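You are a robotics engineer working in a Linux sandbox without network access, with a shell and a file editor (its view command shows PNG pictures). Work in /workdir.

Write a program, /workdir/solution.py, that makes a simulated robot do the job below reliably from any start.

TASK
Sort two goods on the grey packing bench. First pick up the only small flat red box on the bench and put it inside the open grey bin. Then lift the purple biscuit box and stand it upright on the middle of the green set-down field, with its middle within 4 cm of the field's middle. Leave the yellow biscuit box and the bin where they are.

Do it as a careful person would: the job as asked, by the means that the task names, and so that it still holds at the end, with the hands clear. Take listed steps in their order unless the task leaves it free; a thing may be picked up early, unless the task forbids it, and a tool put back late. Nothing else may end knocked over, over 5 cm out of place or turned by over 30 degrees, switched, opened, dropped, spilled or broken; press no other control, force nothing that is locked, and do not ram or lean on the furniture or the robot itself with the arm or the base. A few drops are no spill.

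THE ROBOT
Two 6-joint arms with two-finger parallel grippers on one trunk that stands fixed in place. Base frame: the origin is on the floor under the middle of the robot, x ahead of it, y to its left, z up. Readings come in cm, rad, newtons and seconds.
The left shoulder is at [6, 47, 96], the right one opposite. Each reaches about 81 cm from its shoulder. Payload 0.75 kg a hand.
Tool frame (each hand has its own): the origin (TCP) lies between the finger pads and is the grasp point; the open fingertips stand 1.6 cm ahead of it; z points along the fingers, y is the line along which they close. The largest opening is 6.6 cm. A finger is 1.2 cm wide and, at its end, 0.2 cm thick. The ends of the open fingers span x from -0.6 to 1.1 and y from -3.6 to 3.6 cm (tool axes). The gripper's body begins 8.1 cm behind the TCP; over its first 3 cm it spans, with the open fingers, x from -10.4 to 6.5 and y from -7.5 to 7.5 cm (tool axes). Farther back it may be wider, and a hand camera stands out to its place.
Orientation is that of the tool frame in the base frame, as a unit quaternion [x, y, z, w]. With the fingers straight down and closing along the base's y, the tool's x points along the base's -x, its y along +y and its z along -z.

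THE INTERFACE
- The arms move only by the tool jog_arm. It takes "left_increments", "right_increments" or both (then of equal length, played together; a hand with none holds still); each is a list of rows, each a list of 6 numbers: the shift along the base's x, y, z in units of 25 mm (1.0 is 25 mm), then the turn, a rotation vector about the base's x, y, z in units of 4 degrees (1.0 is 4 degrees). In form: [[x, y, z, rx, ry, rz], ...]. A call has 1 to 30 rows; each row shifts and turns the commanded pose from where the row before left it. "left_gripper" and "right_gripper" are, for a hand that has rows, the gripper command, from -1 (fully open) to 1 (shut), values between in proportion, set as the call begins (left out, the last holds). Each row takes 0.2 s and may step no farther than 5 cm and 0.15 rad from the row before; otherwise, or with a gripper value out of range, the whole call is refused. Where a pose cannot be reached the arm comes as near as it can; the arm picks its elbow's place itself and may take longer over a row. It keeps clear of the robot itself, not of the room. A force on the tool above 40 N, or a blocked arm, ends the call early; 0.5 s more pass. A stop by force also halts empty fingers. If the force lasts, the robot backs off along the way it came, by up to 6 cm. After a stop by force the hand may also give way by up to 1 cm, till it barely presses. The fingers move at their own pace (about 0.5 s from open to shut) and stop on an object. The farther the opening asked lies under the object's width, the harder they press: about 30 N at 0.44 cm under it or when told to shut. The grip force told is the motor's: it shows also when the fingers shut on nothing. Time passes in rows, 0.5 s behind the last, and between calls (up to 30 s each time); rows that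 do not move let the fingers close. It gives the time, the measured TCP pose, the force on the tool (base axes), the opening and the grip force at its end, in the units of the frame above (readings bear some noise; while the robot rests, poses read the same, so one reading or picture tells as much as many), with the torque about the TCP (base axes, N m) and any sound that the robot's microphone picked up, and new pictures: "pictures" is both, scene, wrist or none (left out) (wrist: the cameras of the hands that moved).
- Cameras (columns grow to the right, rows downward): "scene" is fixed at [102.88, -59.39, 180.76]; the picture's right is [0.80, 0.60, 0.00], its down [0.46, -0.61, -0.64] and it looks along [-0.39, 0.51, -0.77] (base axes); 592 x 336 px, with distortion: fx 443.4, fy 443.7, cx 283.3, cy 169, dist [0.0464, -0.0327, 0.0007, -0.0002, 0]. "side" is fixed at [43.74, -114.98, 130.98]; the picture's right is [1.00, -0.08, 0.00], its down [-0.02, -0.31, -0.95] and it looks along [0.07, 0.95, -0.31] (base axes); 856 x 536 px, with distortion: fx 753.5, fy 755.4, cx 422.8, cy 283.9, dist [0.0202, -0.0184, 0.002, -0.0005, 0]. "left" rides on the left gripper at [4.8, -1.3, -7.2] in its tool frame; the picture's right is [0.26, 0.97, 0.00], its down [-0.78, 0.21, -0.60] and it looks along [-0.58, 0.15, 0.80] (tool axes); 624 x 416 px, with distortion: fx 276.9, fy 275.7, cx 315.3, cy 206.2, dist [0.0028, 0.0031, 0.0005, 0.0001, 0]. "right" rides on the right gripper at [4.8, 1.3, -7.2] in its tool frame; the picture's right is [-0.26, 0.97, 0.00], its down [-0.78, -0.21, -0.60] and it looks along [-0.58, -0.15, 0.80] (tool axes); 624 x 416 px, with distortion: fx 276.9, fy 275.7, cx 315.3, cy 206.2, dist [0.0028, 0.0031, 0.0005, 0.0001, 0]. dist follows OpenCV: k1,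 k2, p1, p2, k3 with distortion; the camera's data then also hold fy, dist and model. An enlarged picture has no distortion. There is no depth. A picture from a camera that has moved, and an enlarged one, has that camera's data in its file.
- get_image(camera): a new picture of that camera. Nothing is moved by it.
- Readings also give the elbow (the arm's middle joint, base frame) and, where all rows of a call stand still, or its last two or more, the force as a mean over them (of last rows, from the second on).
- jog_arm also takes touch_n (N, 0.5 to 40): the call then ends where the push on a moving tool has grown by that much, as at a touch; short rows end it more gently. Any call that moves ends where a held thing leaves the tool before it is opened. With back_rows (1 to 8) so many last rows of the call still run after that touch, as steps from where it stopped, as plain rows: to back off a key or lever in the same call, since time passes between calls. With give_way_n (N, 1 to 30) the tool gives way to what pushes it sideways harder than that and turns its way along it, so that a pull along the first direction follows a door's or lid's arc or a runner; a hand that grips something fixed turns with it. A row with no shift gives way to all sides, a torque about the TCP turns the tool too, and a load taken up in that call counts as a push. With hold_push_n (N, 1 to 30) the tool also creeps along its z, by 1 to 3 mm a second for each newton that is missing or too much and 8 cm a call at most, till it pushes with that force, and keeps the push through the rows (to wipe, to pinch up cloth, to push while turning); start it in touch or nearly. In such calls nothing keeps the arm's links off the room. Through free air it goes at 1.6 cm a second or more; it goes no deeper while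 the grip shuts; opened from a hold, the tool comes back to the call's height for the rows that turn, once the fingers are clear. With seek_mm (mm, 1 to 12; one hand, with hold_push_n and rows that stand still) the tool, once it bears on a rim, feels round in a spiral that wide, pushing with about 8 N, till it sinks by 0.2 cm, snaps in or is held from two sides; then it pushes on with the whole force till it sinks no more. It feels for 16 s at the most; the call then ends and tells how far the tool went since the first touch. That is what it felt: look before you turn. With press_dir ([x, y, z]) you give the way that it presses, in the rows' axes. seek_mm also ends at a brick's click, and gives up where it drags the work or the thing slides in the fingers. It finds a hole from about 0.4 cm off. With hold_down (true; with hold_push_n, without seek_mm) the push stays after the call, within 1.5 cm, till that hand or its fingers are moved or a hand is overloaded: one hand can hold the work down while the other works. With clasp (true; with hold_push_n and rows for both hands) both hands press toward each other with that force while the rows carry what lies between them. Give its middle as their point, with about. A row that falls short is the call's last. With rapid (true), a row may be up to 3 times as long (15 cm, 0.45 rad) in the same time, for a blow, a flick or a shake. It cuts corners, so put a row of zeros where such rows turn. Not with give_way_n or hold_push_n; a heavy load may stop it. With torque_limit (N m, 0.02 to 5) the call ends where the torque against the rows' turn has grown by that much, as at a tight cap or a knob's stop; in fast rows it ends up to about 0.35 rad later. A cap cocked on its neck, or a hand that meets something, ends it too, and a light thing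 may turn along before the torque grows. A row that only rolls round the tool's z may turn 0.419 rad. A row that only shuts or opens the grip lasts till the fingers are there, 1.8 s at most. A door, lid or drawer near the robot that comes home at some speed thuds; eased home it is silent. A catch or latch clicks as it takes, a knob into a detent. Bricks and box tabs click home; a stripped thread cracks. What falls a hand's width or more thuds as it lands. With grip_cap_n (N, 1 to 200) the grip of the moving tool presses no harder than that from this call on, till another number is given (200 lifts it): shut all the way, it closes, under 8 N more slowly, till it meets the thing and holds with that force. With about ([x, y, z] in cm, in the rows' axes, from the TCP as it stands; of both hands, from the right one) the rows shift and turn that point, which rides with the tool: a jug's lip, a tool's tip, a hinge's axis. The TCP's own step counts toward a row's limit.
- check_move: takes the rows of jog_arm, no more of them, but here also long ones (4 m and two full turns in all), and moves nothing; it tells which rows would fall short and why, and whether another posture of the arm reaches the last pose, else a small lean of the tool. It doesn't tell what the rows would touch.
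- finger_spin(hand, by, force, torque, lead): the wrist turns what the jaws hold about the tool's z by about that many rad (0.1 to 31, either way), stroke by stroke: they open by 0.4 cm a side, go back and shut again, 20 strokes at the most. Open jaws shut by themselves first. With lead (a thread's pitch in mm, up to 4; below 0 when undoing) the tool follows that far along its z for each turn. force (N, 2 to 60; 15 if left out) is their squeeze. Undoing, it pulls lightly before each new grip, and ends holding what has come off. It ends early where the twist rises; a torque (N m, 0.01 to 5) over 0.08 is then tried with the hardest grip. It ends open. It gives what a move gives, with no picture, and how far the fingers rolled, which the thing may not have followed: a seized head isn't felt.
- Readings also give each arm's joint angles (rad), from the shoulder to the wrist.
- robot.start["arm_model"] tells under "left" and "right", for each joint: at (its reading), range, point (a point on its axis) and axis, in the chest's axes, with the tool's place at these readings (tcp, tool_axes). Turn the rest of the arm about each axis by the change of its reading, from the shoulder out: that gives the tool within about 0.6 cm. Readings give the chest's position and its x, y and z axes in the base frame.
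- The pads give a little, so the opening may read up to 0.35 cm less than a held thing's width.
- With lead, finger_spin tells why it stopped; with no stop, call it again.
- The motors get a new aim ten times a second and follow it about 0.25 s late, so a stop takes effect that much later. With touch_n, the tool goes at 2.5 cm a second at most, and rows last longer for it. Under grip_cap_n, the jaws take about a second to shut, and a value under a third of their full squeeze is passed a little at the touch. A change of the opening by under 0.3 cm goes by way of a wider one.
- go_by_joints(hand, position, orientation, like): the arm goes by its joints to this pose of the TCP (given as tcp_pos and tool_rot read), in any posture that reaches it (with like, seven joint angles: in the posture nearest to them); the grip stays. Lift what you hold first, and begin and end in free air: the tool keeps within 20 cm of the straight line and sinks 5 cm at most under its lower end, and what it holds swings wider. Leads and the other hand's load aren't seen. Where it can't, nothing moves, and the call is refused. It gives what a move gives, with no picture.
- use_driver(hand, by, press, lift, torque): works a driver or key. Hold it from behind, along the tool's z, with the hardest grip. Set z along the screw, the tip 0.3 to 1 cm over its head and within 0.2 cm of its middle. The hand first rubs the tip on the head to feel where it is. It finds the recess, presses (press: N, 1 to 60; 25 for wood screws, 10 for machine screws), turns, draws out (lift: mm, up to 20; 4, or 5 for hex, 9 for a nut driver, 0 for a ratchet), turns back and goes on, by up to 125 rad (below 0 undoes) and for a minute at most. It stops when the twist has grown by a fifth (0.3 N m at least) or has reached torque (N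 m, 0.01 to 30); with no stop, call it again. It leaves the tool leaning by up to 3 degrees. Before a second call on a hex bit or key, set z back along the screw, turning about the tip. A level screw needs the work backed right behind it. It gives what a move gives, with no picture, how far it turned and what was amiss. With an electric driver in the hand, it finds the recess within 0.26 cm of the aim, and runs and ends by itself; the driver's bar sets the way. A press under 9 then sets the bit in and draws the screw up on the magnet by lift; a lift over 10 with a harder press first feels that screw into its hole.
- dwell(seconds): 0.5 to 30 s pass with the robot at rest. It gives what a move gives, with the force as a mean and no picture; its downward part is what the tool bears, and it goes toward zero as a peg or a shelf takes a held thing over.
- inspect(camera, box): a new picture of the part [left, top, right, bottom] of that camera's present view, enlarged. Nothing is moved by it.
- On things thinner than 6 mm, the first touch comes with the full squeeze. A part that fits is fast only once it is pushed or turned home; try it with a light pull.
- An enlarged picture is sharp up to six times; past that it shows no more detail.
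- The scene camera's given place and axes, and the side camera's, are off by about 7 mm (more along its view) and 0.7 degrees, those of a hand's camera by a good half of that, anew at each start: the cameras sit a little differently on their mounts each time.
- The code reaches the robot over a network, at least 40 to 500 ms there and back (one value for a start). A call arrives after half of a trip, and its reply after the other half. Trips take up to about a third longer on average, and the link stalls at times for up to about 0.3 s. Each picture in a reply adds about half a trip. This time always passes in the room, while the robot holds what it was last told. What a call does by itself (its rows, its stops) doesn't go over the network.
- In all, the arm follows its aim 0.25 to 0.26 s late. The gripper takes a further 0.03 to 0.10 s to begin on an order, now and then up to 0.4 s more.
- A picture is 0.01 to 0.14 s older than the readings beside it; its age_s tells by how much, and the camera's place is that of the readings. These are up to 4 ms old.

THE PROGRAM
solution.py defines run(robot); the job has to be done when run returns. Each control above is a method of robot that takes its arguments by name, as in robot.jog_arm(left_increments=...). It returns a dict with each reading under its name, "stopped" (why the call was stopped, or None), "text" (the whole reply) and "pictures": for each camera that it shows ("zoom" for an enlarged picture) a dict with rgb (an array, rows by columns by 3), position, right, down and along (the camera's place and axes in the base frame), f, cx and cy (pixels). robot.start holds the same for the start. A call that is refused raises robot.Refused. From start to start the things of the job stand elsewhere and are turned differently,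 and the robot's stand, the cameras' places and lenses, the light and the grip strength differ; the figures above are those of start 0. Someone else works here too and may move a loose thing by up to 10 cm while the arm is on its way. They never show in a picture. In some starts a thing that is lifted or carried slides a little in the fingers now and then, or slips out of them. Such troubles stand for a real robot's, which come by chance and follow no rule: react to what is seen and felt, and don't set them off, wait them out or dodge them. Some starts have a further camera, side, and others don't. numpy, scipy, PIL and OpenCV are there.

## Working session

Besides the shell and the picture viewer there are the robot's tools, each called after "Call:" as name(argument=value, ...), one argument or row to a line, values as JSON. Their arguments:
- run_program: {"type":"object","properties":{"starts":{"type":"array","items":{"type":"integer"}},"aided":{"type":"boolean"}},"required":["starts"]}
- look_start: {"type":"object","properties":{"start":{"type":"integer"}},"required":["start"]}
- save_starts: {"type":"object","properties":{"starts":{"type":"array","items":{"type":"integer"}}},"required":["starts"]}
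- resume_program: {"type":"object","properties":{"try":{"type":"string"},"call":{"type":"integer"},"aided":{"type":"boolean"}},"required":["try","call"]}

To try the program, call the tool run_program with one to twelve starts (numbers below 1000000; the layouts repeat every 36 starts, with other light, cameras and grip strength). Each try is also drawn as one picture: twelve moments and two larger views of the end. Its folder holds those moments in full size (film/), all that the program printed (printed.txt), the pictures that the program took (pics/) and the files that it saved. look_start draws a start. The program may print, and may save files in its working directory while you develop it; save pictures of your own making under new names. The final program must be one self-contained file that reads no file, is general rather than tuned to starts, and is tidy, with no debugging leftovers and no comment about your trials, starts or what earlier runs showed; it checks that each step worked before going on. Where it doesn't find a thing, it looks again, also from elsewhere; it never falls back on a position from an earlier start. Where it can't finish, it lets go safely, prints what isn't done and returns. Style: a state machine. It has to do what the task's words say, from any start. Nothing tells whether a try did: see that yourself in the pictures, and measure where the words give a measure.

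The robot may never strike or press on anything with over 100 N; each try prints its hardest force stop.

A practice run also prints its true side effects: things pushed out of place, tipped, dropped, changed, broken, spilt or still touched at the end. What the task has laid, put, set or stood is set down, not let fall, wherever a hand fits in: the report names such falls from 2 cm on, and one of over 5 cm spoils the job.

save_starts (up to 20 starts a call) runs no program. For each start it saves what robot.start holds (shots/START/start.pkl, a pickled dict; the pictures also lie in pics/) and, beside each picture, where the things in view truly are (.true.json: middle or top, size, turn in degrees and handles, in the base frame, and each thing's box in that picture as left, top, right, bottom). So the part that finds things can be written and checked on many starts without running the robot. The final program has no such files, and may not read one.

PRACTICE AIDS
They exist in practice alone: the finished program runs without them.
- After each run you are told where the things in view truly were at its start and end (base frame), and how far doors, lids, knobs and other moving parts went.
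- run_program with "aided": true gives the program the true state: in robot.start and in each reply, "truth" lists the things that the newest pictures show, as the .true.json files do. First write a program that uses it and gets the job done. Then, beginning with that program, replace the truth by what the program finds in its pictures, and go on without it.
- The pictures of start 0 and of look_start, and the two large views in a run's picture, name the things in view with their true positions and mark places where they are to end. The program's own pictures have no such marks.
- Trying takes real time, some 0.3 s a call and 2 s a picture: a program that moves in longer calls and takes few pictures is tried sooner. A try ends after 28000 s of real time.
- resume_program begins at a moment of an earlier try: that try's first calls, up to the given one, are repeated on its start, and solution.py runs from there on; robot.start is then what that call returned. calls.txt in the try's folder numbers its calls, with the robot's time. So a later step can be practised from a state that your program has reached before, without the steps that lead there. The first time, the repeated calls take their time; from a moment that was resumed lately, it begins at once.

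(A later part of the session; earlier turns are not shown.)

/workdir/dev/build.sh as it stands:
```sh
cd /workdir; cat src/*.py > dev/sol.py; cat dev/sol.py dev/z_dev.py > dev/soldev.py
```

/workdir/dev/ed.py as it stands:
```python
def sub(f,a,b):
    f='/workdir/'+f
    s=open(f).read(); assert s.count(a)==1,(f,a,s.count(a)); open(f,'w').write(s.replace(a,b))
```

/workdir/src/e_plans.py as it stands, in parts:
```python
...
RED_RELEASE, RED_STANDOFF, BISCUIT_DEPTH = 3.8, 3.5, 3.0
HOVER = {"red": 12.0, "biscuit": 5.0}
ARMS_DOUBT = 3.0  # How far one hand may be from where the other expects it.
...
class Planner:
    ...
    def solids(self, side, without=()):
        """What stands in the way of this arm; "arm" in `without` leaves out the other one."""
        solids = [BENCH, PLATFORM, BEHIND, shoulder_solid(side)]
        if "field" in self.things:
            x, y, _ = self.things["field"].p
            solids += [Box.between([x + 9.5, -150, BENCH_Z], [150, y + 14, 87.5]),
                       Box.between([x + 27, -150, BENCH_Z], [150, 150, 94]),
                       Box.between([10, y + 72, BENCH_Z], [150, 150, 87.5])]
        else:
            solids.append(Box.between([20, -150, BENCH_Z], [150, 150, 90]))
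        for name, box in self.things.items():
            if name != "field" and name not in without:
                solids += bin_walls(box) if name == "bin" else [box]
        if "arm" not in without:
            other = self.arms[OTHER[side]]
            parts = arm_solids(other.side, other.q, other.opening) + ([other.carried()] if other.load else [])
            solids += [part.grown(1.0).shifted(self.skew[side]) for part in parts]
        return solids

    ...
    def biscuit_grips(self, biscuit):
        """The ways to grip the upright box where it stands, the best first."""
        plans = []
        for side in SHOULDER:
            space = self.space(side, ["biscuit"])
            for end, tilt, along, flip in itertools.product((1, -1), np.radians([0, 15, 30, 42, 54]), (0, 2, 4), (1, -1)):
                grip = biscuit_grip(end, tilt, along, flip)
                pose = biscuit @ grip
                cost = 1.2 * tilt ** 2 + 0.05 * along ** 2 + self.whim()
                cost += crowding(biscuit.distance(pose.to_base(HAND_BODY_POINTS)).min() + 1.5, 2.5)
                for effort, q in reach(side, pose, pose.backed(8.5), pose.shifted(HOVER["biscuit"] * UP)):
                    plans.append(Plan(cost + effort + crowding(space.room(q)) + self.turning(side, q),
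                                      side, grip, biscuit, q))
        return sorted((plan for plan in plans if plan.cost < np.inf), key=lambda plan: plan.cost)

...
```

Call:
run_program(
  starts=[232,234,236,237,238,239,240,241,242,243,245,248],
)

```text
start 232: the program ran to its end; ended at 181 s after 112 calls; force stops 0; side effects: none; picture: runs/024_start232/film.png
truly, at the start (base frame, cm): small red box middle [27.7, -13.3, 88.5], turned 30.0 degrees; grey order bin middle [44.8, 26.2, 81.2], turned -135.0 degrees; biscuit box middle [27.7, -13.3, 82.0], turned -60.0 degrees; green set-down field top [54.5, -18.0, 76.5], turned -90.0 degrees
truly, at the end (base frame, cm): small red box middle [48.9, 26.0, 78.0], turned 140.0 degrees; grey order bin middle [44.8, 26.2, 81.2], turned -135.0 degrees; biscuit box middle [54.7, -18.0, 82.0], turned 5.0 degrees; green set-down field top [54.5, -18.0, 76.5], turned -90.0 degrees; biscuit box middle [52.0, 58.4, 82.0], turned -84.0 degrees
truly, parts that move: check scale tare button slides from 0 (shut) to 2 (open) mm: -0 at the start, -0 to -0 on the way, -0 at the end; shipping box lid turns from 0 (shut) to 112 (open) degrees: -0 at the start, -0 to -0 on the way, -0 at the end; start button slides from 0 (shut) to 5 (open) mm: -0 at the start, -0 to -0 on the way, -0 at the end; stop button slides from 0 (shut) to 5 (open) mm: -0 at the start, -0 to -0 on the way, -0 at the end; main switch turns from 0 (shut) to 90 (open) degrees: 90 at the start, 90 to 90 on the way, 90 at the end; jog button slides from 0 (shut) to 5 (open) mm: -0 at the start, -0 to -0 on the way, -0 at the end; lane selector turns from -60 (shut) to 60 (open) degrees: -60 at the start, -60 to -60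 on the way, -60 at the end; reset button slides from 0 (shut) to 5 (open) mm: -0 at the start, -0 to -0 on the way, -0 at the end
The red box is in the bin and the purple box stands on the field.
su pir chl ror lar su grb chl stb su t=180

start 234: the program ran to its end; ended at 211 s after 124 calls; force stops 0; side effects: none; picture: runs/024_start234/film.png
truly, at the start (base frame, cm): small red box middle [53.1, -15.7, 88.5], turned -17.0 degrees; grey order bin middle [51.5, 26.2, 81.2], turned -145.0 degrees; biscuit box middle [53.1, -15.7, 82.0], turned -107.0 degrees; green set-down field top [64.5, -23.0, 76.5], turned -90.0 degrees; front clamp lever middle [68.3, -86.0, 84.1], turned to -25.0 degrees (shut -25.0, open 25.0)
truly, at the end (base frame, cm): small red box middle [52.7, 29.6, 78.0], turned -57.0 degrees; grey order bin middle [51.5, 26.2, 81.2], turned -145.0 degrees; biscuit box middle [64.7, -23.3, 82.0], turned -135.0 degrees; green set-down field top [64.5, -23.0, 76.5], turned -90.0 degrees
truly, parts that move: front clamp lever turns from -25 (shut) to 25 (open) degrees: -25 at the start, -25 to -25 on the way, -25 at the end; shipping box lid turns from 0 (shut) to 112 (open) degrees: -0 at the start, -0 to -0 on the way, -0 at the end; start button slides from 0 (shut) to 5 (open) mm: -0 at the start, -0 to -0 on the way, -0 at the end; stop button slides from 0 (shut) to 5 (open) mm: -0 at the start, -0 to -0 on the way, -0 at the end; main switch turns from 0 (shut) to 90 (open) degrees: 90 at the start, 90 to 90 on the way, 90 at the end; jog button slides from 0 (shut) to 5 (open) mm: -0 at the start, -0 to -0 on the way, -0 at the end; lane selector turns from -60 (shut) to 60 (open) degrees: -60 at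 the start, -60 to -60 on the way, -60 at the end; reset button slides from 0 (shut) to 5 (open) mm: -0 at the start, -0 to -0 on the way, -0 at the end
The red box is in the bin and the purple box stands on the field.
su pir chl ror par ror lar su grb chl stb su t=210

start 236: the program ran to its end; ended at 238 s after 133 calls; force stops 0; side effects: none; picture: runs/024_start236/film.png
truly, at the start (base frame, cm): small red box middle [35.2, -27.0, 88.5], turned -99.0 degrees; grey order bin middle [59.3, 7.7, 81.2], turned -120.0 degrees; biscuit box middle [35.2, -27.0, 82.0], turned 171.0 degrees; green set-down field top [59.5, -23.0, 76.5], turned -90.0 degrees
truly, at the end (base frame, cm): small red box middle [53.9, 10.3, 78.0], turned -29.0 degrees; grey order bin middle [59.3, 7.7, 81.2], turned -120.0 degrees; biscuit box middle [59.6, -23.3, 82.0], turned 180.0 degrees; green set-down field top [59.5, -23.0, 76.5], turned -90.0 degrees
truly, parts that move: start button slides from 0 (shut) to 5 (open) mm: -0 at the start, -0 to -0 on the way, -0 at the end; stop button slides from 0 (shut) to 5 (open) mm: -0 at the start, -0 to -0 on the way, -0 at the end; jog button slides from 0 (shut) to 5 (open) mm: -0 at the start, -0 to -0 on the way, -0 at the end; shipping box lid turns from 0 (shut) to 112 (open) degrees: -0 at the start, -0 to -0 on the way, -0 at the end; main switch turns from 0 (shut) to 90 (open) degrees: 90 at the start, 90 to 90 on the way, 90 at the end; lane selector turns from -60 (shut) to 60 (open) degrees: -60 at the start, -60 to -60 on the way, -60 at the end; reset button slides from 0 (shut) to 5 (open) mm: -0 at the start, -0 to -0 on the way, -0 at the end
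grip_biscuit: the purple box is no longer where the right hand saw it
The red box is in the bin and the purple box stands on the field.
su pir chl ror par ror lar su grb re su grb chl stb su t=233

start 237: the program ran to its end; ended at 178 s after 99 calls; force stops 0; side effects: none; picture: runs/024_start237/film.png
truly, at the start (base frame, cm): small red box middle [45.9, -18.4, 88.5], turned -63.0 degrees; grey order bin middle [46.4, 31.0, 81.2], turned -87.0 degrees; biscuit box middle [45.9, -18.4, 82.0], turned -153.0 degrees; green set-down field top [59.5, -18.0, 76.5], turned -90.0 degrees
truly, at the end (base frame, cm): small red box middle [44.1, 31.2, 78.0], turned 5.0 degrees; grey order bin middle [46.4, 31.0, 81.2], turned -87.0 degrees; biscuit box middle [59.6, -18.5, 82.0], turned -179.0 degrees; green set-down field top [59.5, -18.0, 76.5], turned -90.0 degrees; biscuit box middle [57.0, 52.2, 82.0], turned -84.0 degrees
truly, parts that move: check scale tare button slides from 0 (shut) to 2 (open) mm: -0 at the start, -0 to -0 on the way, -0 at the end; shipping box lid turns from 0 (shut) to 112 (open) degrees: -0 at the start, -0 to -0 on the way, -0 at the end; start button slides from 0 (shut) to 5 (open) mm: -0 at the start, -0 to -0 on the way, -0 at the end; stop button slides from 0 (shut) to 5 (open) mm: -0 at the start, -0 to -0 on the way, -0 at the end; main switch turns from 0 (shut) to 90 (open) degrees: 90 at the start, 90 to 90 on the way, 90 at the end; jog button slides from 0 (shut) to 5 (open) mm: -0 at the start, -0 to -0 on the way, -0 at the end; reset button slides from 0 (shut) to 5 (open) mm: -0 at the start, -0 to -0 on the way, -0 at the end
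The red box is in the bin and the purple box stands on the field.
su pir chl ror lar su grb chl stb su t=176

start 238: the program ran to its end; ended at 261 s after 147 calls; force stops 0; side effects: none; picture: runs/024_start238/film.png
truly, at the start (base frame, cm): small red box middle [48.4, -13.8, 88.5], turned 42.0 degrees; grey order bin middle [57.3, 21.0, 81.2], turned 144.0 degrees; biscuit box middle [48.4, -13.8, 82.0], turned -48.0 degrees; green set-down field top [64.5, -13.0, 76.5], turned -90.0 degrees
truly, at the end (base frame, cm): small red box middle [54.4, 19.3, 78.0], turned 55.0 degrees; grey order bin middle [57.3, 21.0, 81.2], turned 144.0 degrees; biscuit box middle [64.8, -12.6, 82.0], turned 3.0 degrees; green set-down field top [64.5, -13.0, 76.5], turned -90.0 degrees; biscuit box middle [56.1, 54.0, 82.0], turned -84.0 degrees
truly, parts that move: front clamp lever turns from -25 (shut) to 25 (open) degrees: -25 at the start, -25 to -25 on the way, -25 at the end; emergency stop knob slides from 0 (shut) to 13 (open) mm: 0 at the start, 0 to 0 on the way, 0 at the end; reset button slides from 0 (shut) to 5 (open) mm: -0 at the start, -0 to -0 on the way, -0 at the end; jog button slides from 0 (shut) to 5 (open) mm: -0 at the start, -0 to -0 on the way, -0 at the end; stop button slides from 0 (shut) to 5 (open) mm: -0 at the start, -0 to -0 on the way, -0 at the end; start button slides from 0 (shut) to 5 (open) mm: -0 at the start, -0 to -0 on the way, -0 at the end; lane selector turns from -60 (shut) to 60 (open) degrees: -60 at the start, -60 to -60 on the way, -60 at the end; direction selector turns from -45 (shut) to 45 (open) degrees: 45 at the start, 45 to 45 on the way, 45 at the end
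grip_biscuit: the purple box is no longer where the right hand saw it
The red box is in the bin and the purple box stands on the field.
su pir chl ror par ror lar su grb re su grb chl stb su t=260

start 239: the program ran to its end; ended at 223 s after 138 calls; force stops 0; side effects: none; picture: runs/024_start239/film.png
truly, at the start (base frame, cm): small red box middle [47.1, -2.8, 88.5], turned -58.0 degrees; grey order bin middle [45.7, 28.1, 81.2], turned 152.0 degrees; biscuit box middle [47.1, -2.8, 82.0], turned -148.0 degrees; green set-down field top [59.5, -23.0, 76.5], turned -90.0 degrees
truly, at the end (base frame, cm): small red box middle [47.1, 30.0, 78.0], turned -112.0 degrees; grey order bin middle [45.7, 28.1, 81.2], turned 152.0 degrees; biscuit box middle [59.7, -23.4, 82.0], turned -179.0 degrees; green set-down field top [59.5, -23.0, 76.5], turned -90.0 degrees; biscuit box middle [57.0, 54.4, 82.0], turned -84.0 degrees
truly, parts that move: shipping box lid turns from 0 (shut) to 112 (open) degrees: -0 at the start, -0 to -0 on the way, -0 at the end; start button slides from 0 (shut) to 5 (open) mm: -0 at the start, -0 to -0 on the way, -0 at the end; stop button slides from 0 (shut) to 5 (open) mm: -0 at the start, -0 to -0 on the way, -0 at the end; jog button slides from 0 (shut) to 5 (open) mm: -0 at the start, -0 to -0 on the way, -0 at the end; lane selector turns from -60 (shut) to 60 (open) degrees: -60 at the start, -60 to -60 on the way, -60 at the end; main switch turns from 0 (shut) to 90 (open) degrees: 90 at the start, 90 to 90 on the way, 90 at the end
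stand_biscuit: the purple box is no longer in the hand
The red box is in the bin and the purple box stands on the field.
su pir chl ror lar su grb chl stb re su grb chl stb su t=222

start 240: the program ran to its end; ended at 173 s after 99 calls; force stops 0; side effects: none; picture: runs/024_start240/film.png
truly, at the start (base frame, cm): small red box middle [40.7, -8.8, 88.5], turned 122.0 degrees; grey order bin middle [45.2, 17.3, 81.2], turned -160.0 degrees; biscuit box middle [40.7, -8.8, 82.0], turned 32.0 degrees; green set-down field top [59.5, -18.0, 76.5], turned -90.0 degrees
truly, at the end (base frame, cm): small red box middle [45.4, 17.3, 78.0], turned 107.0 degrees; grey order bin middle [45.2, 17.3, 81.2], turned -160.0 degrees; biscuit box middle [59.4, -18.8, 82.0], turned 0.0 degrees; green set-down field top [59.5, -18.0, 76.5], turned -90.0 degrees; biscuit box middle [53.6, 49.0, 82.0], turned -84.0 degrees
truly, parts that move: check scale tare button slides from 0 (shut) to 2 (open) mm: -0 at the start, -0 to -0 on the way, -0 at the end; shipping box lid turns from 0 (shut) to 112 (open) degrees: -0 at the start, -0 to -0 on the way, -0 at the end; start button slides from 0 (shut) to 5 (open) mm: -0 at the start, -0 to -0 on the way, -0 at the end; stop button slides from 0 (shut) to 5 (open) mm: -0 at the start, -0 to -0 on the way, -0 at the end; main switch turns from 0 (shut) to 90 (open) degrees: 90 at the start, 90 to 90 on the way, 90 at the end; jog button slides from 0 (shut) to 5 (open) mm: -0 at the start, -0 to -0 on the way, -0 at the end; lane selector turns from -60 (shut) to 60 (open) degrees: -60 at the start, -60 to -60 on the way, -60 at the end; reset button slides from 0 (shut) to 5 (open) mm: -0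 at the start, -0 to -0 on the way, -0 at the end
The red box is in the bin and the purple box stands on the field.
su pir chl ror lar su grb chl stb su t=171

start 241: the program ran to its end; ended at 258 s after 153 calls; force stops 0; side effects: none; picture: runs/024_start241/film.png
truly, at the start (base frame, cm): small red box middle [54.8, -5.0, 88.5], turned 90.0 degrees; grey order bin middle [56.4, 15.9, 81.2], turned -105.0 degrees; biscuit box middle [54.8, -5.0, 82.0], turned 0.0 degrees; green set-down field top [64.5, -18.0, 76.5], turned -90.0 degrees
truly, at the end (base frame, cm): small red box middle [56.5, 16.3, 78.0], turned 163.0 degrees; grey order bin middle [56.4, 15.9, 81.2], turned -105.0 degrees; biscuit box middle [64.2, -18.6, 82.0], turned -2.0 degrees; green set-down field top [64.5, -18.0, 76.5], turned -90.0 degrees
truly, parts that move: front clamp lever turns from -25 (shut) to 25 (open) degrees: -25 at the start, -25 to -25 on the way, -25 at the end; emergency stop knob slides from 0 (shut) to 13 (open) mm: 0 at the start, 0 to 0 on the way, 0 at the end; reset button slides from 0 (shut) to 5 (open) mm: -0 at the start, -0 to -0 on the way, -0 at the end; jog button slides from 0 (shut) to 5 (open) mm: -0 at the start, -0 to -0 on the way, -0 at the end; stop button slides from 0 (shut) to 5 (open) mm: -0 at the start, -0 to -0 on the way, -0 at the end; start button slides from 0 (shut) to 5 (open) mm: -0 at the start, -0 to -0 on the way, -0 at the end; direction selector turns from -45 (shut) to 45 (open) degrees: 45 at the start, 45 to 45 on the way, 45 at the end; lane selector turns from -60 (shut) to 60 (open) degrees: -60 at the start, -60 to -60 on the way, -60 at the end
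grip_biscuit: the purple box is no longer where the right hand saw it
The red box is in the bin and the purple box stands on the field.
su pir chl ror par ror lar su grb re su grb chl stb su t=257

start 242: the program ran to its end; ended at 187 s after 137 calls; force stops 0; side effects: none; picture: runs/024_start242/film.png
truly, at the start (base frame, cm): small red box middle [43.4, -12.1, 88.5], turned -52.0 degrees; grey order bin middle [49.2, 18.2, 81.2], turned 58.0 degrees; biscuit box middle [43.4, -12.1, 82.0], turned -142.0 degrees; green set-down field top [64.5, -18.0, 76.5], turned -90.0 degrees
truly, at the end (base frame, cm): small red box middle [49.1, 18.0, 78.0], turned -33.0 degrees; grey order bin middle [49.2, 18.2, 81.2], turned 58.0 degrees; biscuit box middle [64.7, -19.2, 82.0], turned 179.0 degrees; green set-down field top [64.5, -18.0, 76.5], turned -90.0 degrees
truly, parts that move: shipping box lid turns from 0 (shut) to 112 (open) degrees: -0 at the start, -0 to -0 on the way, -0 at the end; start button slides from 0 (shut) to 5 (open) mm: -0 at the start, -0 to -0 on the way, -0 at the end; stop button slides from 0 (shut) to 5 (open) mm: -0 at the start, -0 to -0 on the way, -0 at the end; main switch turns from 0 (shut) to 90 (open) degrees: 90 at the start, 90 to 90 on the way, 90 at the end; jog button slides from 0 (shut) to 5 (open) mm: -0 at the start, -0 to -0 on the way, -0 at the end; lane selector turns from -60 (shut) to 60 (open) degrees: -60 at the start, -60 to -60 on the way, -60 at the end; reset button slides from 0 (shut) to 5 (open) mm: -0 at the start, -0 to -0 on the way, -0 at the end
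The purple box has slid in the fingers and is put back.
The red box is in the bin and the purple box stands on the field.
su pir chl ror lar su grb chl su grb chl stb su t=187

start 243: the program ran to its end; ended at 288 s after 162 calls; force stops 0; side effects: none; picture: runs/024_start243/film.png
truly, at the start (base frame, cm): small red box middle [51.9, -17.0, 88.5], turned 102.0 degrees; grey order bin middle [62.3, 22.4, 81.2], turned -6.0 degrees; biscuit box middle [51.9, -17.0, 82.0], turned 12.0 degrees; green set-down field top [59.5, -13.0, 76.5], turned -90.0 degrees
truly, at the end (base frame, cm): small red box middle [61.9, 17.0, 78.0], turned 85.0 degrees; grey order bin middle [62.3, 22.4, 81.2], turned -6.0 degrees; biscuit box middle [60.0, -13.4, 82.0], turned -4.0 degrees; green set-down field top [59.5, -13.0, 76.5], turned -90.0 degrees; biscuit box middle [57.0, 49.4, 82.0], turned -84.0 degrees
truly, parts that move: shipping box lid turns from 0 (shut) to 112 (open) degrees: -0 at the start, -0 to -0 on the way, -0 at the end; start button slides from 0 (shut) to 5 (open) mm: -0 at the start, -0 to -0 on the way, -0 at the end; stop button slides from 0 (shut) to 5 (open) mm: -0 at the start, -0 to -0 on the way, -0 at the end; main switch turns from 0 (shut) to 90 (open) degrees: 90 at the start, 90 to 90 on the way, 90 at the end; jog button slides from 0 (shut) to 5 (open) mm: -0 at the start, -0 to -0 on the way, -0 at the end; lane selector turns from -60 (shut) to 60 (open) degrees: -60 at the start, -60 to -60 on the way, -60 at the end; reset button slides from 0 (shut) to 5 (open) mm: -0 at the start, -0 to -0 on the way, -0 at the end
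stand_biscuit: the right arm was stopped: stopped in row 1 (right hand): the held thing left the tool; the commanded pose is now the measured one
The red box is in the bin and the purple box stands on the field.
su pir chl ror lar su grb chl stb re su grb chl stb su t=286

start 245: the program ran to its end; ended at 161 s after 105 calls; force stops 0; side effects: none; picture: runs/024_start245/film.png
truly, at the start (base frame, cm): small red box middle [38.8, -13.7, 88.5], turned 122.0 degrees; grey order bin middle [44.1, 19.7, 81.2], turned 97.0 degrees; biscuit box middle [38.8, -13.7, 82.0], turned 32.0 degrees; green set-down field top [59.5, -23.0, 76.5], turned -90.0 degrees
truly, at the end (base frame, cm): small red box middle [43.5, 19.0, 78.0], turned -172.0 degrees; grey order bin middle [44.1, 19.7, 81.2], turned 97.0 degrees; biscuit box middle [59.7, -23.7, 82.0], turned 4.0 degrees; biscuit box middle [57.0, 47.9, 82.0], turned -84.0 degrees
truly, parts that move: check scale tare button slides from 0 (shut) to 2 (open) mm: -0 at the start, -0 to -0 on the way, -0 at the end; shipping box lid turns from 0 (shut) to 112 (open) degrees: -0 at the start, -0 to -0 on the way, -0 at the end; start button slides from 0 (shut) to 5 (open) mm: -0 at the start, -0 to -0 on the way, -0 at the end; stop button slides from 0 (shut) to 5 (open) mm: -0 at the start, -0 to -0 on the way, -0 at the end; main switch turns from 0 (shut) to 90 (open) degrees: 90 at the start, 90 to 90 on the way, 90 at the end; lane selector turns from -60 (shut) to 60 (open) degrees: -60 at the start, -60 to -60 on the way, -60 at the end
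The red box is in the bin and the purple box stands on the field.
su pir chl ror lar su grb chl stb su t=160

start 248: the program ran to its end; ended at 223 s after 115 calls; force stops 0; side effects: none; picture: runs/024_start248/film.png
truly, at the start (base frame, cm): small red box middle [36.3, -13.1, 88.5], turned -114.0 degrees; grey order bin middle [46.1, 13.2, 81.2], turned 77.0 degrees; biscuit box middle [36.3, -13.1, 82.0], turned 156.0 degrees; green set-down field top [64.5, -18.0, 76.5], turned -90.0 degrees
truly, at the end (base frame, cm): small red box middle [46.0, 13.1, 78.0], turned -13.0 degrees; grey order bin middle [46.1, 13.2, 81.2], turned 77.0 degrees; biscuit box middle [64.0, -18.9, 82.0], turned -180.0 degrees; green set-down field top [64.5, -18.0, 76.5], turned -90.0 degrees
truly, parts that move: shipping box lid turns from 0 (shut) to 112 (open) degrees: -0 at the start, -0 to -0 on the way, -0 at the end; start button slides from 0 (shut) to 5 (open) mm: -0 at the start, -0 to -0 on the way, -0 at the end; stop button slides from 0 (shut) to 5 (open) mm: -0 at the start, -0 to -0 on the way, -0 at the end; main switch turns from 0 (shut) to 90 (open) degrees: 90 at the start, 90 to 90 on the way, 90 at the end; jog button slides from 0 (shut) to 5 (open) mm: -0 at the start, -0 to -0 on the way, -0 at the end; lane selector turns from -60 (shut) to 60 (open) degrees: -60 at the start, -60 to -60 on the way, -60 at the end; reset button slides from 0 (shut) to 5 (open) mm: -0 at the start, -0 to -0 on the way, -0 at the end
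The red box is in the bin and the purple box stands on the field.
su pir chl ror par ror lar su grb chl stb su t=221
```

View /workdir/runs/024_start243/film.png

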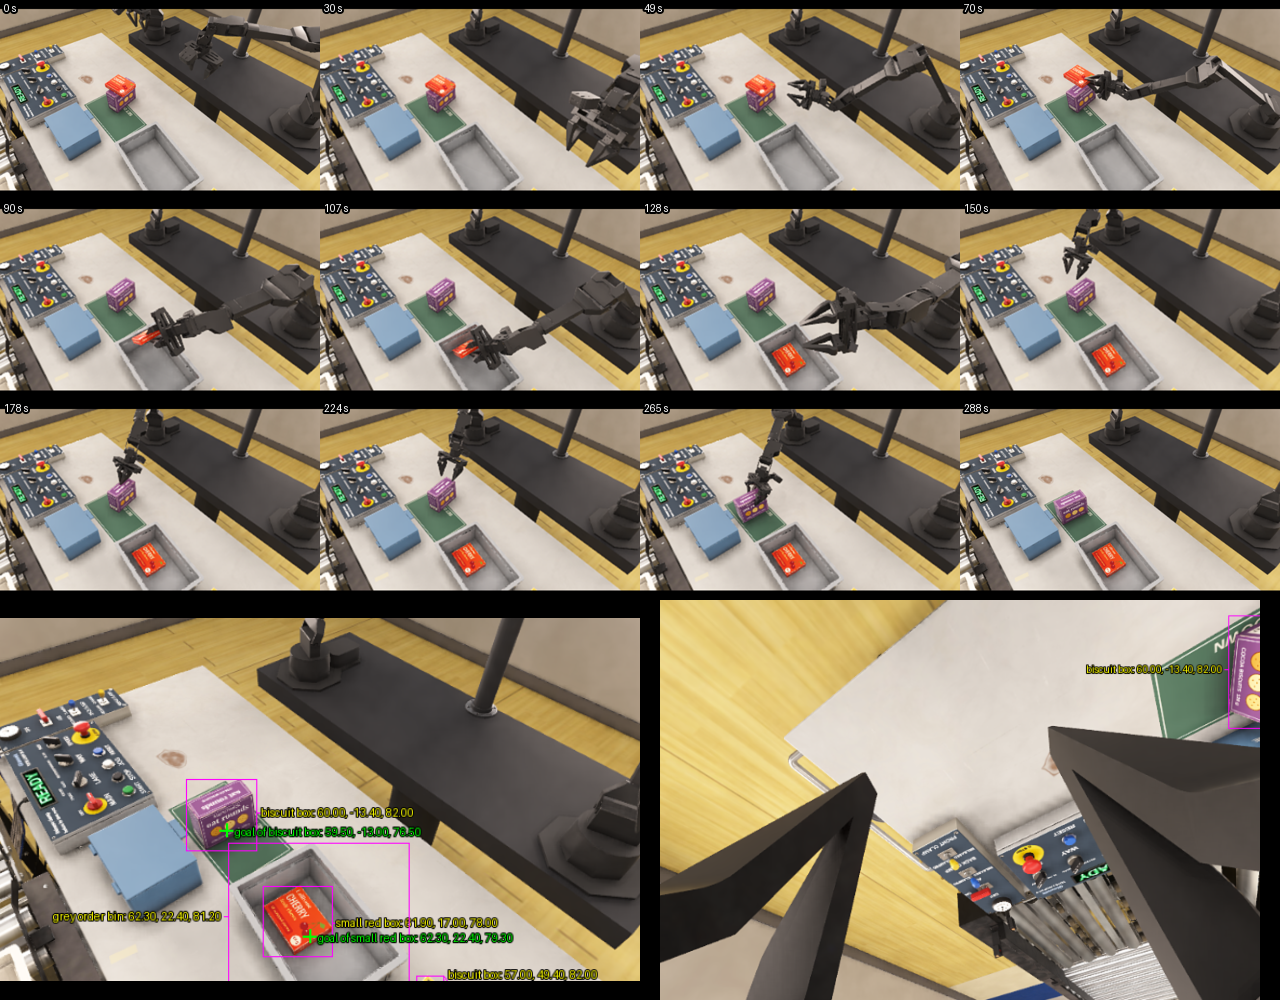

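```bash
cd /workdir && cat dev/z_dev.py | head -120; ls runs/024_start243; awk 'length > 120 {print FILENAME": "FNR": "length}' src/*.py
```

```text
# ---- development wrapper (not part of the final program)
import pickle as _pk, traceback as _tb, time as _tm
_LOG=[]; _NOW=[0.0]; _PIC=[0]; _FITS=[]
np.set_printoptions(precision=2,suppress=True,linewidth=200)
class _Rec:
    def __init__(s,robot): s._r=robot; s.start=robot.start; s.Refused=robot.Refused; s.n=0
    def __getattr__(s,k):
        def call(**kw):
            try: r=getattr(s._r,k)(**kw)
            except s.Refused as e:
                _LOG.append((k,kw,str(e))); raise
            _LOG.append((k,kw,r)); _NOW[0]=r.get('time',_NOW[0])
            if r.get('stopped') or 'out of reach' in r['text']: print('   !!',k,r.get('stopped'),r['text'][:300].replace('\n',' '))
            return r
        return call
def _wrap(cls,name,after,before=None):
    f=getattr(cls,name)
    def g(self,*a,**k):
        if before: before(self,*a,**k)
        r=f(self,*a,**k)
        if after: after(self,r,*a,**k)
        return r
    setattr(cls,name,g)
def _fol(s,r,path):
    rep=_LOG[-1][2]; g=tool_pose(s.side,path[-1])
    print('   #%d %.0f %s n%d at'%(len(_LOG),_NOW[0],s.side[0],len(path)),s.tool.p,'err',s.tool.p-g.p,'dq',np.rint((s.q-path[-1])*1000).astype(int),'way',''.join('-+'[w] for w in s.way),'F',rep[s.side+'_ft_force'],'o',s.opening)
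_wrap(Arm,'follow',_fol)
_wrap(Arm,'_set_fingers',lambda s,r,o,**k:print('   #%d fingers'%len(_LOG),s.side,o,s.opening,_LOG[-1][2][s.side+'_grip_force']))
_wrap(Arm,'swing',lambda s,r,g:print('   swing',s.side,np.rint((s.q-g)*1000).astype(int)))
_wrap(Arm,'feel',lambda s,r,*a,**k:print('  feel',r))
_wrap(Fit,'__init__',lambda s,r,*a,**k:_FITS.append(s))
def _bx(b): return '%s yaw %.0f tilt %.1f'%(b.p,np.degrees(b.yaw),np.degrees(np.arccos(min(1,abs(b.R[2,2])))))
def _refit(s,f,side,names,boxes):
    print('  refit #%d'%len(_LOG),side,names,_bx(f.box),'d',f.box.p-boxes[0].p,'match',np.array(f.match),f.hits,'mount',s.cameras[side].mount.p-s.cameras[side].given.p)
_wrap(Job,'first_fit',_refit); _wrap(Job,'close_fit',_refit)
def _plan(n):
    def after(s,r,*a,**k):
        if sys._getframe(2).f_code.co_name in ('route_red','pinch_red','grip_biscuit','stand_biscuit') and r:
            for p in ([r] if isinstance(r,Plan) else r):
                t=p.box@p.grip; print('  plan',n,p.side,'cost %.1f'%p.cost,'at',t.p,'z',t.R[:,2],'grip',p.grip.p,p.grip.R[:,2],'box',_bx(p.box))
    _wrap(Planner,n,after)
import sys
for _n in ('pinch','lay','hand_over','move_biscuit','stand'): _plan(_n)
_wrap(Job,'compare_load',lambda s,r,*a:print('  compare_load #%d'%len(_LOG),s.source[a[0]],[(round(f.match[0],2),f.hits[0]) for f in _FITS[-5:]]))
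_wrap(Job,'compare_cameras',lambda s,r,*a:print('  compare_cameras #%d'%len(_LOG),np.array(_FITS[-1].match),_FITS[-1].hits))
_wrap(Job,'reframe',lambda s,r,c,d:print('  reframe',c,d,'now',s.drift[c]))
_B=[None]
def _held(s,r):
    f=next((f for f in _FITS[-4:] if f.box is s.carrier.load),_FITS[-1]); print('  hold #%d'%len(_LOG),s.carrier.holding,'' if f.box is s.carrier.load else 'UNSOUND','d',f.box.p-_B[0].p,np.degrees(turn_between(_B[0].R,f.box.R)),np.array(f.match),f.hits,'o',s.carrier.opening,'down',-s.carrier.tool.R[2])
_wrap(Job,'check_hold',_held,lambda s:_B.__setitem__(0,s.carrier.load))
for _n in ('find_bin','find_field'):
    def _mk(f,n):
        def g(*a,**k):
            r=f(*a,**k); print('  %s #%d'%(n,len(_LOG)),_bx(r[0]),'q %.2f'%r[1]); return r
        return g
    FINDERS[_n[5:]]=(_mk(globals()[_n],_n),FINDERS[_n[5:]][1])
_wrap(Job,'seek_goods',lambda s,r,n,v:print('  goods #%d'%len(_LOG),n,{k:_bx(b) for k,b in r.items()}))
_STATES=[]
for _n in [n for n in ('survey','pinch_red','route_red','pass_red','lay_red','grip_biscuit','stand_biscuit','check_lift','recover','give_up') if hasattr(Job,n)]:
    _wrap(Job,_n,None,(lambda n:lambda s,*a:(print('STATE',n,'#%d t=%.0f'%(len(_LOG),_NOW[0])),_STATES.append(n)))(_n))
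def run(robot):
    import io,contextlib
    rec=_Rec(robot); buf=io.StringIO()
    with contextlib.redirect_stdout(buf):
        try: Job(rec).run()
        except Exception: _tb.print_exc(file=buf)
    open('trace.txt','w').write(buf.getvalue())
    _pk.dump((dict(robot.start),_LOG),open('log.pkl','wb'))
    print('\n'.join([l for l in buf.getvalue().splitlines() if not l.startswith((' ','STATE'))][-8:]))
    print(' '.join(n[:2]+n.partition('_')[2][:1] for n in _STATES[:40]),'t=%.0f'%_NOW[0])
calls.txt
film
film.png
log.pkl
pics
printed.txt
solution.py
trace.txt
src/e_plans.py: 230: 122
```

```bash
cd /workdir && cat dev/p4.py; sed -n '/STATE grip_biscuit/,$p' runs/024_start243/trace.txt | cut -c1-190 | sed -n '14,40p'; echo; sed -n '/STATE grip_biscuit/,$p' runs/024_start239/trace.txt | cut -c1-190 | sed -n '14,40p'
```

```text
from p1 import *
def carry_stats(P,take,put):
    load=take.grip.inverse()@take.box.at(np.zeros(3),np.eye(3))
    a=posture_near(take.side,(take.box@take.grip).shifted(5*UP),take.q); b=posture_near(put.side,(put.box@put.grip).shifted(5*UP),put.q)
    keep=P.things.pop('biscuit'); sp=P.space(take.side,opening=5.85,load=load); P.things['biscuit']=keep
    t=time.time(); way=sp.route(a,b); t=time.time()-t
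    qs=[q for leg in way for q in leg]
    bs=[tool_pose(take.side,q)@load for q in qs]; tub=P.things['bin']
    hi=max(x.corners()[:,2].min() for x in bs)-BENCH_Z; tilt=max(np.degrees(np.arccos(min(1,x.R[2,2]))) for x in bs)
    over=sum((np.abs(tub.to_own(x.edge_points())[:,:2])<BIN_SIZE[:2]/2).all(1).any() for x in bs)
    return 'vias %d rows %d high %.0f tilt %.0f overbin %d room %.1f t %.0f'%(len(way)-1,len(qs),hi,tilt,over,min(sp.room(q) for q in qs),t)
if __name__=='__main__':
  for i in [int(a) for a in sys.argv[1:]] or range(36):
    P=setup(i); del P.things['red']; out='%2d B%s bin%s %4.0f F%s '%(i,P.things['biscuit'].p[:2].round(),P.things['bin'].p[:2].round(),np.degrees(P.things['bin'].yaw),P.things['field'].p[:2].round())
    for k in range(3):
        take,put=P.move_biscuit()
        out+='\n      '*(k>0)+take.side[0]+' '+carry_stats(P,take,put)
        if np.linalg.norm((put.box.p-P.things['field'].p)[:2])<3: break
        P.things['biscuit']=put.box
    print(out,flush=True)
   #84 162 r n1 at [ 47.74 -16.88  88.34] err [-0.03 -0.07  0.07] dq [ 1 -3  4 -8 -1  9] way -+-+-- F [-9.8, -8.3, 3.0] o 6.61
   #85 163 r n1 at [ 48.31 -16.65  87.56] err [ 0.11  0.06 -0.02] dq [-2  2 -1  3 -7 -5] way -+-+-- F [-9.4, -6.4, 3.7] o 6.61
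   #86 164 r n1 at [ 48.55 -16.64  86.83] err [-0.08 -0.01 -0.05] dq [ -1  -3   8   0 -11  -3] way -+---+ F [-10.8, -8.0, 3.1] o 6.61
   #87 165 r n1 at [ 48.98 -16.66  86.16] err [-0.07 -0.11 -0.03] dq [ 1 -2  5 -9  1 12] way -+---+ F [-10.2, -7.7, 2.9] o 6.61
   #88 166 r n1 at [ 49.56 -16.51  85.68] err [ 0.09 -0.05  0.19] dq [ 0 -2 -2 -5  5  8] way -+-+-- F [-10.5, -8.6, 3.4] o 6.61
   #89 167 r n1 at [ 49.97 -16.42  84.65] err [ 0.07 -0.04 -0.14] dq [-2  4 -4  7  1 -9] way -+-+-- F [-11.5, -7.9, 3.4] o 6.61
  feel None
   #91 fingers right 0.0 5.83 19.2
   #92 174 r n7 at [ 50.16 -16.2   89.44] err [ 0.03  0.07 -0.28] dq [ 0  9 -8  7  7 -8] way ---++- F [-0.3, -0.1, -9.7] o 6.04
STATE check_lift #92 t=174
  hold #93 biscuit UNSOUND d [-0.51 -0.03  2.4 ] [-0.09  7.68  0.05] [0.43] [19] o 6.04 down [-0.52 -0.06  0.85]
STATE stand_biscuit #93 t=174
  plan stand right cost 0.4 at [ 58.88 -13.33  84.5 ] z [ 0.5  -0.   -0.87] grip [-2.   0.   2.5] [ 0.5   0.   -0.87] box [ 60.88 -13.33  82.  ] yaw -0 tilt 0.0
   !! jog_arm stopped in row 1 (right hand): the held thing left the tool; the commanded pose is now the measured one time: 176.3 left_tcp_pos: [27.68, 53.66, 113.6] left_tool_rot: [-0.148, 
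stand_biscuit: the right arm was stopped: stopped in row 1 (right hand): the held thing left the tool; the commanded pose is now the measured one
STATE recover #94 t=176
   #97 fingers right 6.6 6.62 0.0
   #98 184 r n7 at [ 46.98 -16.55  96.21] err [-0.21  0.24  1.07] dq [  7 -20  -3   2   7  -7] way +-+++- F [11.8, 10.2, -2.6] o 6.62
   #99 187 r n9 at [ 46.93 -16.12 105.5 ] err [-0.05  0.43  1.3 ] dq [  5  -8 -26   9  12 -15] way +--++- F [1.1, 0.6, -8.2] o 6.62
   #100 188 r n4 at [ 46.98 -16.51 104.9 ] err [0.   0.04 0.69] dq [ 0 -9 -6  2  1 -8] way -++--+ F [4.0, 4.6, 4.4] o 6.62
   #101 195 r n30 at [ 27.85 -53.72 114.66] err [-0.17  0.09  0.95] dq [ 10  15 -45 -10  49   5] way --++++ F [9.2, -1.7, 6.1] o 6.62
STATE survey #101 t=195
   #103 197 r n1 at [ 27.84 -53.75 114.66] err [-0.18  0.07  0.95] dq [  9  15 -45 -10  49   5] way --++-- F [1.7, -1.4, -1.0] o 6.62
  goods #106 scene {'biscuit': '[ 52.31 -17.51  82.  ] yaw 14 tilt 0.0'}
  find_bin #106 [63.61 22.3  81.25] yaw 84 tilt 0.0 q 0.63
STATE grip_biscuit #106 t=197
  plan move_biscuit right cost 0.9 at [ 50.37 -18.    84.5 ] z [ 0.48  0.12 -0.87] grip [-2.   0.   2.5] [ 0.5   0.   -0.87] box [ 52.31 -17.51  82.  ] yaw 14 tilt 0.0

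   #73 133 r n1 at [47.97 -8.49 90.35] err [-0.11  0.08 -0.02] dq [ 1 -3  6  4 -7 -7] way --++-- F [19.0, 20.6, -1.7] o 6.6
  refit #74 right ['biscuit'] [51.25 -6.72 81.89] yaw 30 tilt 1.9 d [-0.12  0.16 -0.19] match [1.] [104] mount [ 0.79  0.34 -0.68]
   #75 134 r n1 at [48.04 -8.26 89.62] err [-0.06  0.1   0.32] dq [ 2 -1 -9  2 12 -4] way +++--+ F [3.6, 3.7, 5.4] o 6.6
   #76 135 r n1 at [48.08 -8.31 89.38] err [-0.02  0.06  0.08] dq [ 2  2 -6 -2  7  1] way -++--+ F [2.3, 2.9, 5.6] o 6.6
   #77 136 r n1 at [48.3  -8.29 88.63] err [-0.02 -0.03  0.15] dq [-1 -4  2  3  0 -2] way -+++-- F [3.1, 4.2, 5.8] o 6.6
   #78 137 r n1 at [48.63 -8.18 87.76] err [ 0.09 -0.03  0.11] dq [ 0 -4  5 -4 -7  8] way -+---+ F [-10.9, -10.4, 2.0] o 6.6
   #79 138 r n1 at [48.76 -7.98 86.76] err [-0.01  0.05 -0.06] dq [ 1 -1  4 -1 -7  0] way -+-+-- F [-16.9, -15.2, 1.1] o 6.6
   #80 139 r n1 at [48.99 -7.89 85.97] err [ 0.01  0.03 -0.02] dq [ 0 -1  4 -1 -7  0] way -+-+-- F [-16.4, -14.0, 1.4] o 6.6
   #81 140 r n1 at [49.25 -7.79 85.15] err [ 0.04  0.03 -0.01] dq [ 0  3 -6  1  4 -4] way -+-+-- F [-17.2, -15.4, 0.5] o 6.6
   #82 141 r n1 at [49.5  -7.68 84.4 ] err [0.08 0.02 0.06] dq [-1  2 -7  1  5 -4] way -+---+ F [-16.9, -13.0, 0.5] o 6.6
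  feel None
   #84 fingers right 0.0 5.87 16.3
   #85 147 r n7 at [49.69 -7.67 89.28] err [ 0.07 -0.09 -0.16] dq [-3  5 -4  4  4 -2] way ---++- F [-3.1, -1.4, -9.8] o 5.88
STATE check_lift #85 t=147
  hold #86 biscuit  d [0.64 0.02 0.41] [ 0.36 12.02  0.08] [0.9] [71] o 5.88 down [0.28 0.01 0.96]
STATE stand_biscuit #86 t=147
  plan stand right cost 0.3 at [ 58.18 -23.1   84.68] z [ 0.45  0.01 -0.89] grip [-2.1  -0.04  2.68] [ 0.45  0.01 -0.89] box [ 60.28 -23.06  82.  ] yaw -0 tilt 0.0
   #87 152 r n10 at [ 58.35 -23.17  89.82] err [ 0.17 -0.08  0.14] dq [ -1  -1  -1  -7  -4 -10] way -++--+ F [-1.6, 2.0, 7.9] o 2.77
stand_biscuit: the purple box is no longer in the hand
STATE recover #87 t=152
   #90 fingers right 6.6 6.62 0.0
   #91 160 r n7 at [ 55.4  -22.76  95.93] err [-0.12 -0.01 -0.11] dq [ -1   2  -3  10   9 -12] way +-+++- F [13.2, 7.1, -3.9] o 6.62
   #92 162 r n9 at [ 55.43 -22.67 103.99] err [0.03 0.09 0.06] dq [  1   6 -13   2  12  -3] way +--++- F [2.1, 1.2, -6.7] o 6.62
   #93 167 r n18 at [ 28.05 -53.76 113.73] err [0.03 0.05 0.02] dq [ 0  3 -3  3  4  0] way --+++- F [10.6, -1.5, 8.0] o 6.62
STATE survey #93 t=167
  goods #97 scene {'biscuit': '[ 59.82 -23.    82.  ] yaw 2 tilt 0.0'}
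  find_bin #97 [45.79 27.87 81.25] yaw 64 tilt 0.0 q 0.77
```

```bash
cd /workdir && grep -l -E "held thing left|no longer in the hand" runs/*/trace.txt
```

```text
runs/017_start16/trace.txt
runs/021_start113/trace.txt
runs/021_start116/trace.txt
runs/023_start184/trace.txt
runs/024_start239/trace.txt
runs/024_start243/trace.txt
```

```bash
cd /workdir/dev && cat > ed8.py <<'EOF'
from ed import sub
sub('src/e_plans.py', 'HOVER = {"red": 12.0, "biscuit": 5.0}', 'HOVER = {"red": 12.0, "biscuit": 6.5}  # How high each box is held over its place.')
sub('src/e_plans.py', '''            for end, tilt, along, flip in itertools.product((1, -1), np.radians([0, 15, 30, 42, 54]), (0, 2, 4), (1, -1)):
''', '''            for end, tilt, along, flip in itertools.product((1, -1), np.radians([0, 15, 30, 42, 54]),
                                                            (0, 2, 4), (1, -1)):
''')
sub('src/e_plans.py', '''        if "field" in self.things:
            x, y, _ = self.things["field"].p
''', '''        if "field" in self.things:  # The bench's equipment stands beyond the field and far to its left.
            x, y, _ = self.things["field"].p
''')
EOF
python ed8.py; cd .. ; sh dev/build.sh; cd dev; sed -i 's/shifted(5\*UP)/shifted(HOVER["biscuit"]*UP)/g' p4.py; cat p1.py | head -30; (timeout 560 python p4.py $(seq 0 17) > /tmp/p4a.txt 2>&1 &) ; timeout 560 python p4.py $(seq 18 35) > /tmp/p4b.txt 2>&1; sleep 20; cat /tmp/p4a.txt /tmp/p4b.txt
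```

```text
from util import *
class FA:
    def __init__(s,side): s.side=side; s.q=np.array([0.3*(1 if side=='left' else -1),-0.45,1.75,0,1.75,0]); s.opening=6.6; s.load=None
def setup(i,move=None):
    s,T=load(i); tr=json.load(open(f'/workdir/shots/{i}/pics/000_scene.true.json'))['things']
    things=dict(red=T[0],bin=T[1],biscuit=T[2],field=T[3])
    things['yellow']=Box.standing(T[3].p[:2]+[-2,65],0,[15,15,11])
    arms={h:FA(h) for h in OTHER}; cams={h:HandCamera(s['pictures'][h],tool_pose(h,q_of(h,s))) for h in OTHER}
    return Planner(things,arms,cams)
def gd(g):
    z=g.R[:,2]; return 'hd%4.0f p%s'%(np.degrees(np.arctan2(z[1],z[0])),np.round(g.to_base([0,0,1.6])[:2],1))
def slope(p): return np.degrees(np.arccos(abs(p.box.R[2,2])))
if __name__=='__main__':
  for i in [int(a) for a in sys.argv[1:]] or range(36):
    P=setup(i); t0=time.time(); pk=P.pinch(); t1=time.time(); out='%2d '%i
    if pk is None: out+='NO PINCH'
    else:
        out+='%s %.1f %s'%(pk.side[0],pk.cost,gd(pk.grip)); lay=P.lay(pk.side,pk.grip)
        if not lay or lay.cost>3.5:
            P.arms[pk.side].q=pk.q; ho=P.hand_over(pk.side,pk.grip); P.arms[pk.side]=FA(pk.side)
            if ho: out+=' pass %.1f %.1f %s %s'%(ho[0].cost,ho[1].cost,ho[0].box.p,gd(ho[1].grip)); lay=P.lay(ho[1].side,ho[1].grip)
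            else: out+=' NO PASS'
        out+=' lay %s %.1f sl %.0f room %.1f hand %.1f el %.2f'%(lay.side[0],lay.cost,slope(lay),room_in_bin(P.things['bin'].inverse()@lay.box),P.space(lay.side,['red','arm'],opening=3.8).room(lay.q),lay.q[2]-CROOK) if lay else ' NO LAY'
    t2=time.time(); del P.things['red']; mv=P.move_biscuit(); t3=time.time()
    out+=' | B %s %.1f %.1f tilt %.0f d %.0f'%(mv[0].side[0],mv[0].cost,mv[1].cost,np.degrees(np.arccos(-mv[0].grip.R[2,2])),np.linalg.norm((mv[1].box.p-P.things['field'].p)[:2])) if mv else ' NO B'
    print(out,'t %.0f %.0f %.0f'%(t1-t0,t2-t1,t3-t2),flush=True)
 0 B[52. -6.] bin[71. 24.] -101 F[ 64. -13.] r vias 0 rows 8 high 6 tilt 0 overbin 0 room 2.6 t 0
 1 B[ 47. -21.] bin[48.  9.]  -95 F[ 60. -18.] r vias 0 rows 9 high 6 tilt 0 overbin 0 room 2.7 t 0
 2 B[ 34. -23.] bin[65.  8.]  178 F[ 64. -18.] r vias 0 rows 19 high 6 tilt 0 overbin 0 room 2.7 t 0
 3 B[48. -2.] bin[50. 22.]  117 F[ 60. -23.] r vias 0 rows 11 high 7 tilt 0 overbin 0 room 2.7 t 0
 4 B[ 34. -18.] bin[42. 13.] -108 F[ 60. -23.] r vias 0 rows 12 high 6 tilt 0 overbin 0 room 2.6 t 0
 5 B[ 48. -29.] bin[65. 10.]  -24 F[ 60. -18.] r vias 0 rows 8 high 6 tilt 0 overbin 0 room 3.5 t 0
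 6 B[ 27. -20.] bin[34. 16.]  175 F[ 54. -13.] r vias 0 rows 15 high 6 tilt 0 overbin 0 room 3.3 t 0
 7 B[42. -3.] bin[54. 38.]   72 F[ 60. -13.] r vias 0 rows 14 high 7 tilt 0 overbin 0 room 3.5 t 0
 8 B[ 34. -25.] bin[48. 11.]   87 F[ 60. -13.] r vias 0 rows 16 high 6 tilt 0 overbin 0 room 3.3 t 0
 9 B[52. -1.] bin[52. 25.] -150 F[ 60. -18.] l vias 0 rows 5 high 7 tilt 0 overbin 0 room 5.9 t 0
      r vias 0 rows 9 high 7 tilt 0 overbin 0 room 2.6 t 0
10 B[ 38. -22.] bin[62.  2.]  107 F[ 64. -23.] r vias 0 rows 24 high 7 tilt 0 overbin 0 room 2.7 t 0
11 B[29. -7.] bin[36. 16.] -178 F[ 54. -13.] r vias 0 rows 12 high 6 tilt 0 overbin 0 room 3.5 t 0
12 B[ 37. -16.] bin[59. 19.]   71 F[ 64. -18.] r vias 0 rows 12 high 7 tilt 0 overbin 0 room 2.7 t 0
18 B[ 53. -16.] bin[52. 26.]  -55 F[ 64. -23.] r vias 0 rows 7 high 7 tilt 0 overbin 0 room 2.5 t 0
19 B[ 31. -31.] bin[45. 11.]  107 F[ 60. -18.] r vias 0 rows 26 high 6 tilt 0 overbin 0 room 2.7 t 0
20 B[ 35. -27.] bin[59.  8.]  -30 F[ 60. -23.] r vias 0 rows 11 high 7 tilt 0 overbin 0 room 2.7 t 0
21 B[ 46. -18.] bin[46. 31.]    3 F[ 60. -18.] r vias 0 rows 7 high 6 tilt 0 overbin 0 room 2.6 t 0
22 B[ 48. -14.] bin[57. 21.] -126 F[ 64. -13.] r vias 0 rows 10 high 7 tilt 0 overbin 0 room 2.7 t 0
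23 B[47. -3.] bin[46. 28.] -118 F[ 60. -23.] r vias 0 rows 11 high 6 tilt 0 overbin 0 room 2.6 t 0
24 B[41. -9.] bin[45. 17.]  -70 F[ 60. -18.] r vias 0 rows 10 high 7 tilt 0 overbin 0 room 2.6 t 0
25 B[55. -5.] bin[56. 16.]  -15 F[ 64. -18.] r vias 0 rows 8 high 6 tilt 0 overbin 0 room 2.7 t 0
26 B[ 43. -12.] bin[49. 18.]  149 F[ 64. -18.] r vias 0 rows 10 high 7 tilt 0 overbin 0 room 2.7 t 0
27 B[ 52. -17.] bin[62. 22.]   84 F[ 60. -13.] r vias 0 rows 6 high 6 tilt 0 overbin 0 room 2.7 t 0
28 B[ 36. -25.] bin[63. 15.]  -49 F[ 60. -18.] r vias 0 rows 19 high 6 tilt 0 overbin 0 room 2.7 t 0
29 B[ 39. -14.] bin[44. 20.] -173 F[ 60. -23.] r vias 0 rows 11 high 6 tilt 0 overbin 0 room 2.6 t 0
30 B[25. -7.] bin[35. 17.]   -9 F[ 54. -13.] r vias 0 rows 21 high 7 tilt 0 overbin 0 room 2.6 t 0
31 B[53.  0.] bin[42. 28.]   42 F[ 60. -18.] l vias 0 rows 6 high 6 tilt 0 overbin 0 room 6.5 t 0
      r vias 0 rows 9 high 7 tilt 0 overbin 0 room 2.6 t 0
32 B[ 36. -13.] bin[46. 13.]  167 F[ 64. -18.] r vias 0 rows 13 high 6 tilt 0 overbin 0 room 2.7 t 0
33 B[ 40. -19.] bin[46. 21.] -113 F[ 64. -23.] r vias 0 rows 11 high 7 tilt 0 overbin 0 room 2.7 t 0
34 B[ 33. -31.] bin[48.  9.]   66 F[ 54. -18.] r vias 0 rows 11 high 7 tilt 0 overbin 0 room 2.6 t 0
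35 B[34. -6.] bin[39. 16.]  167 F[ 54. -13.] r vias 0 rows 10 high 6 tilt 0 overbin 0 room 3.5 t 0
```

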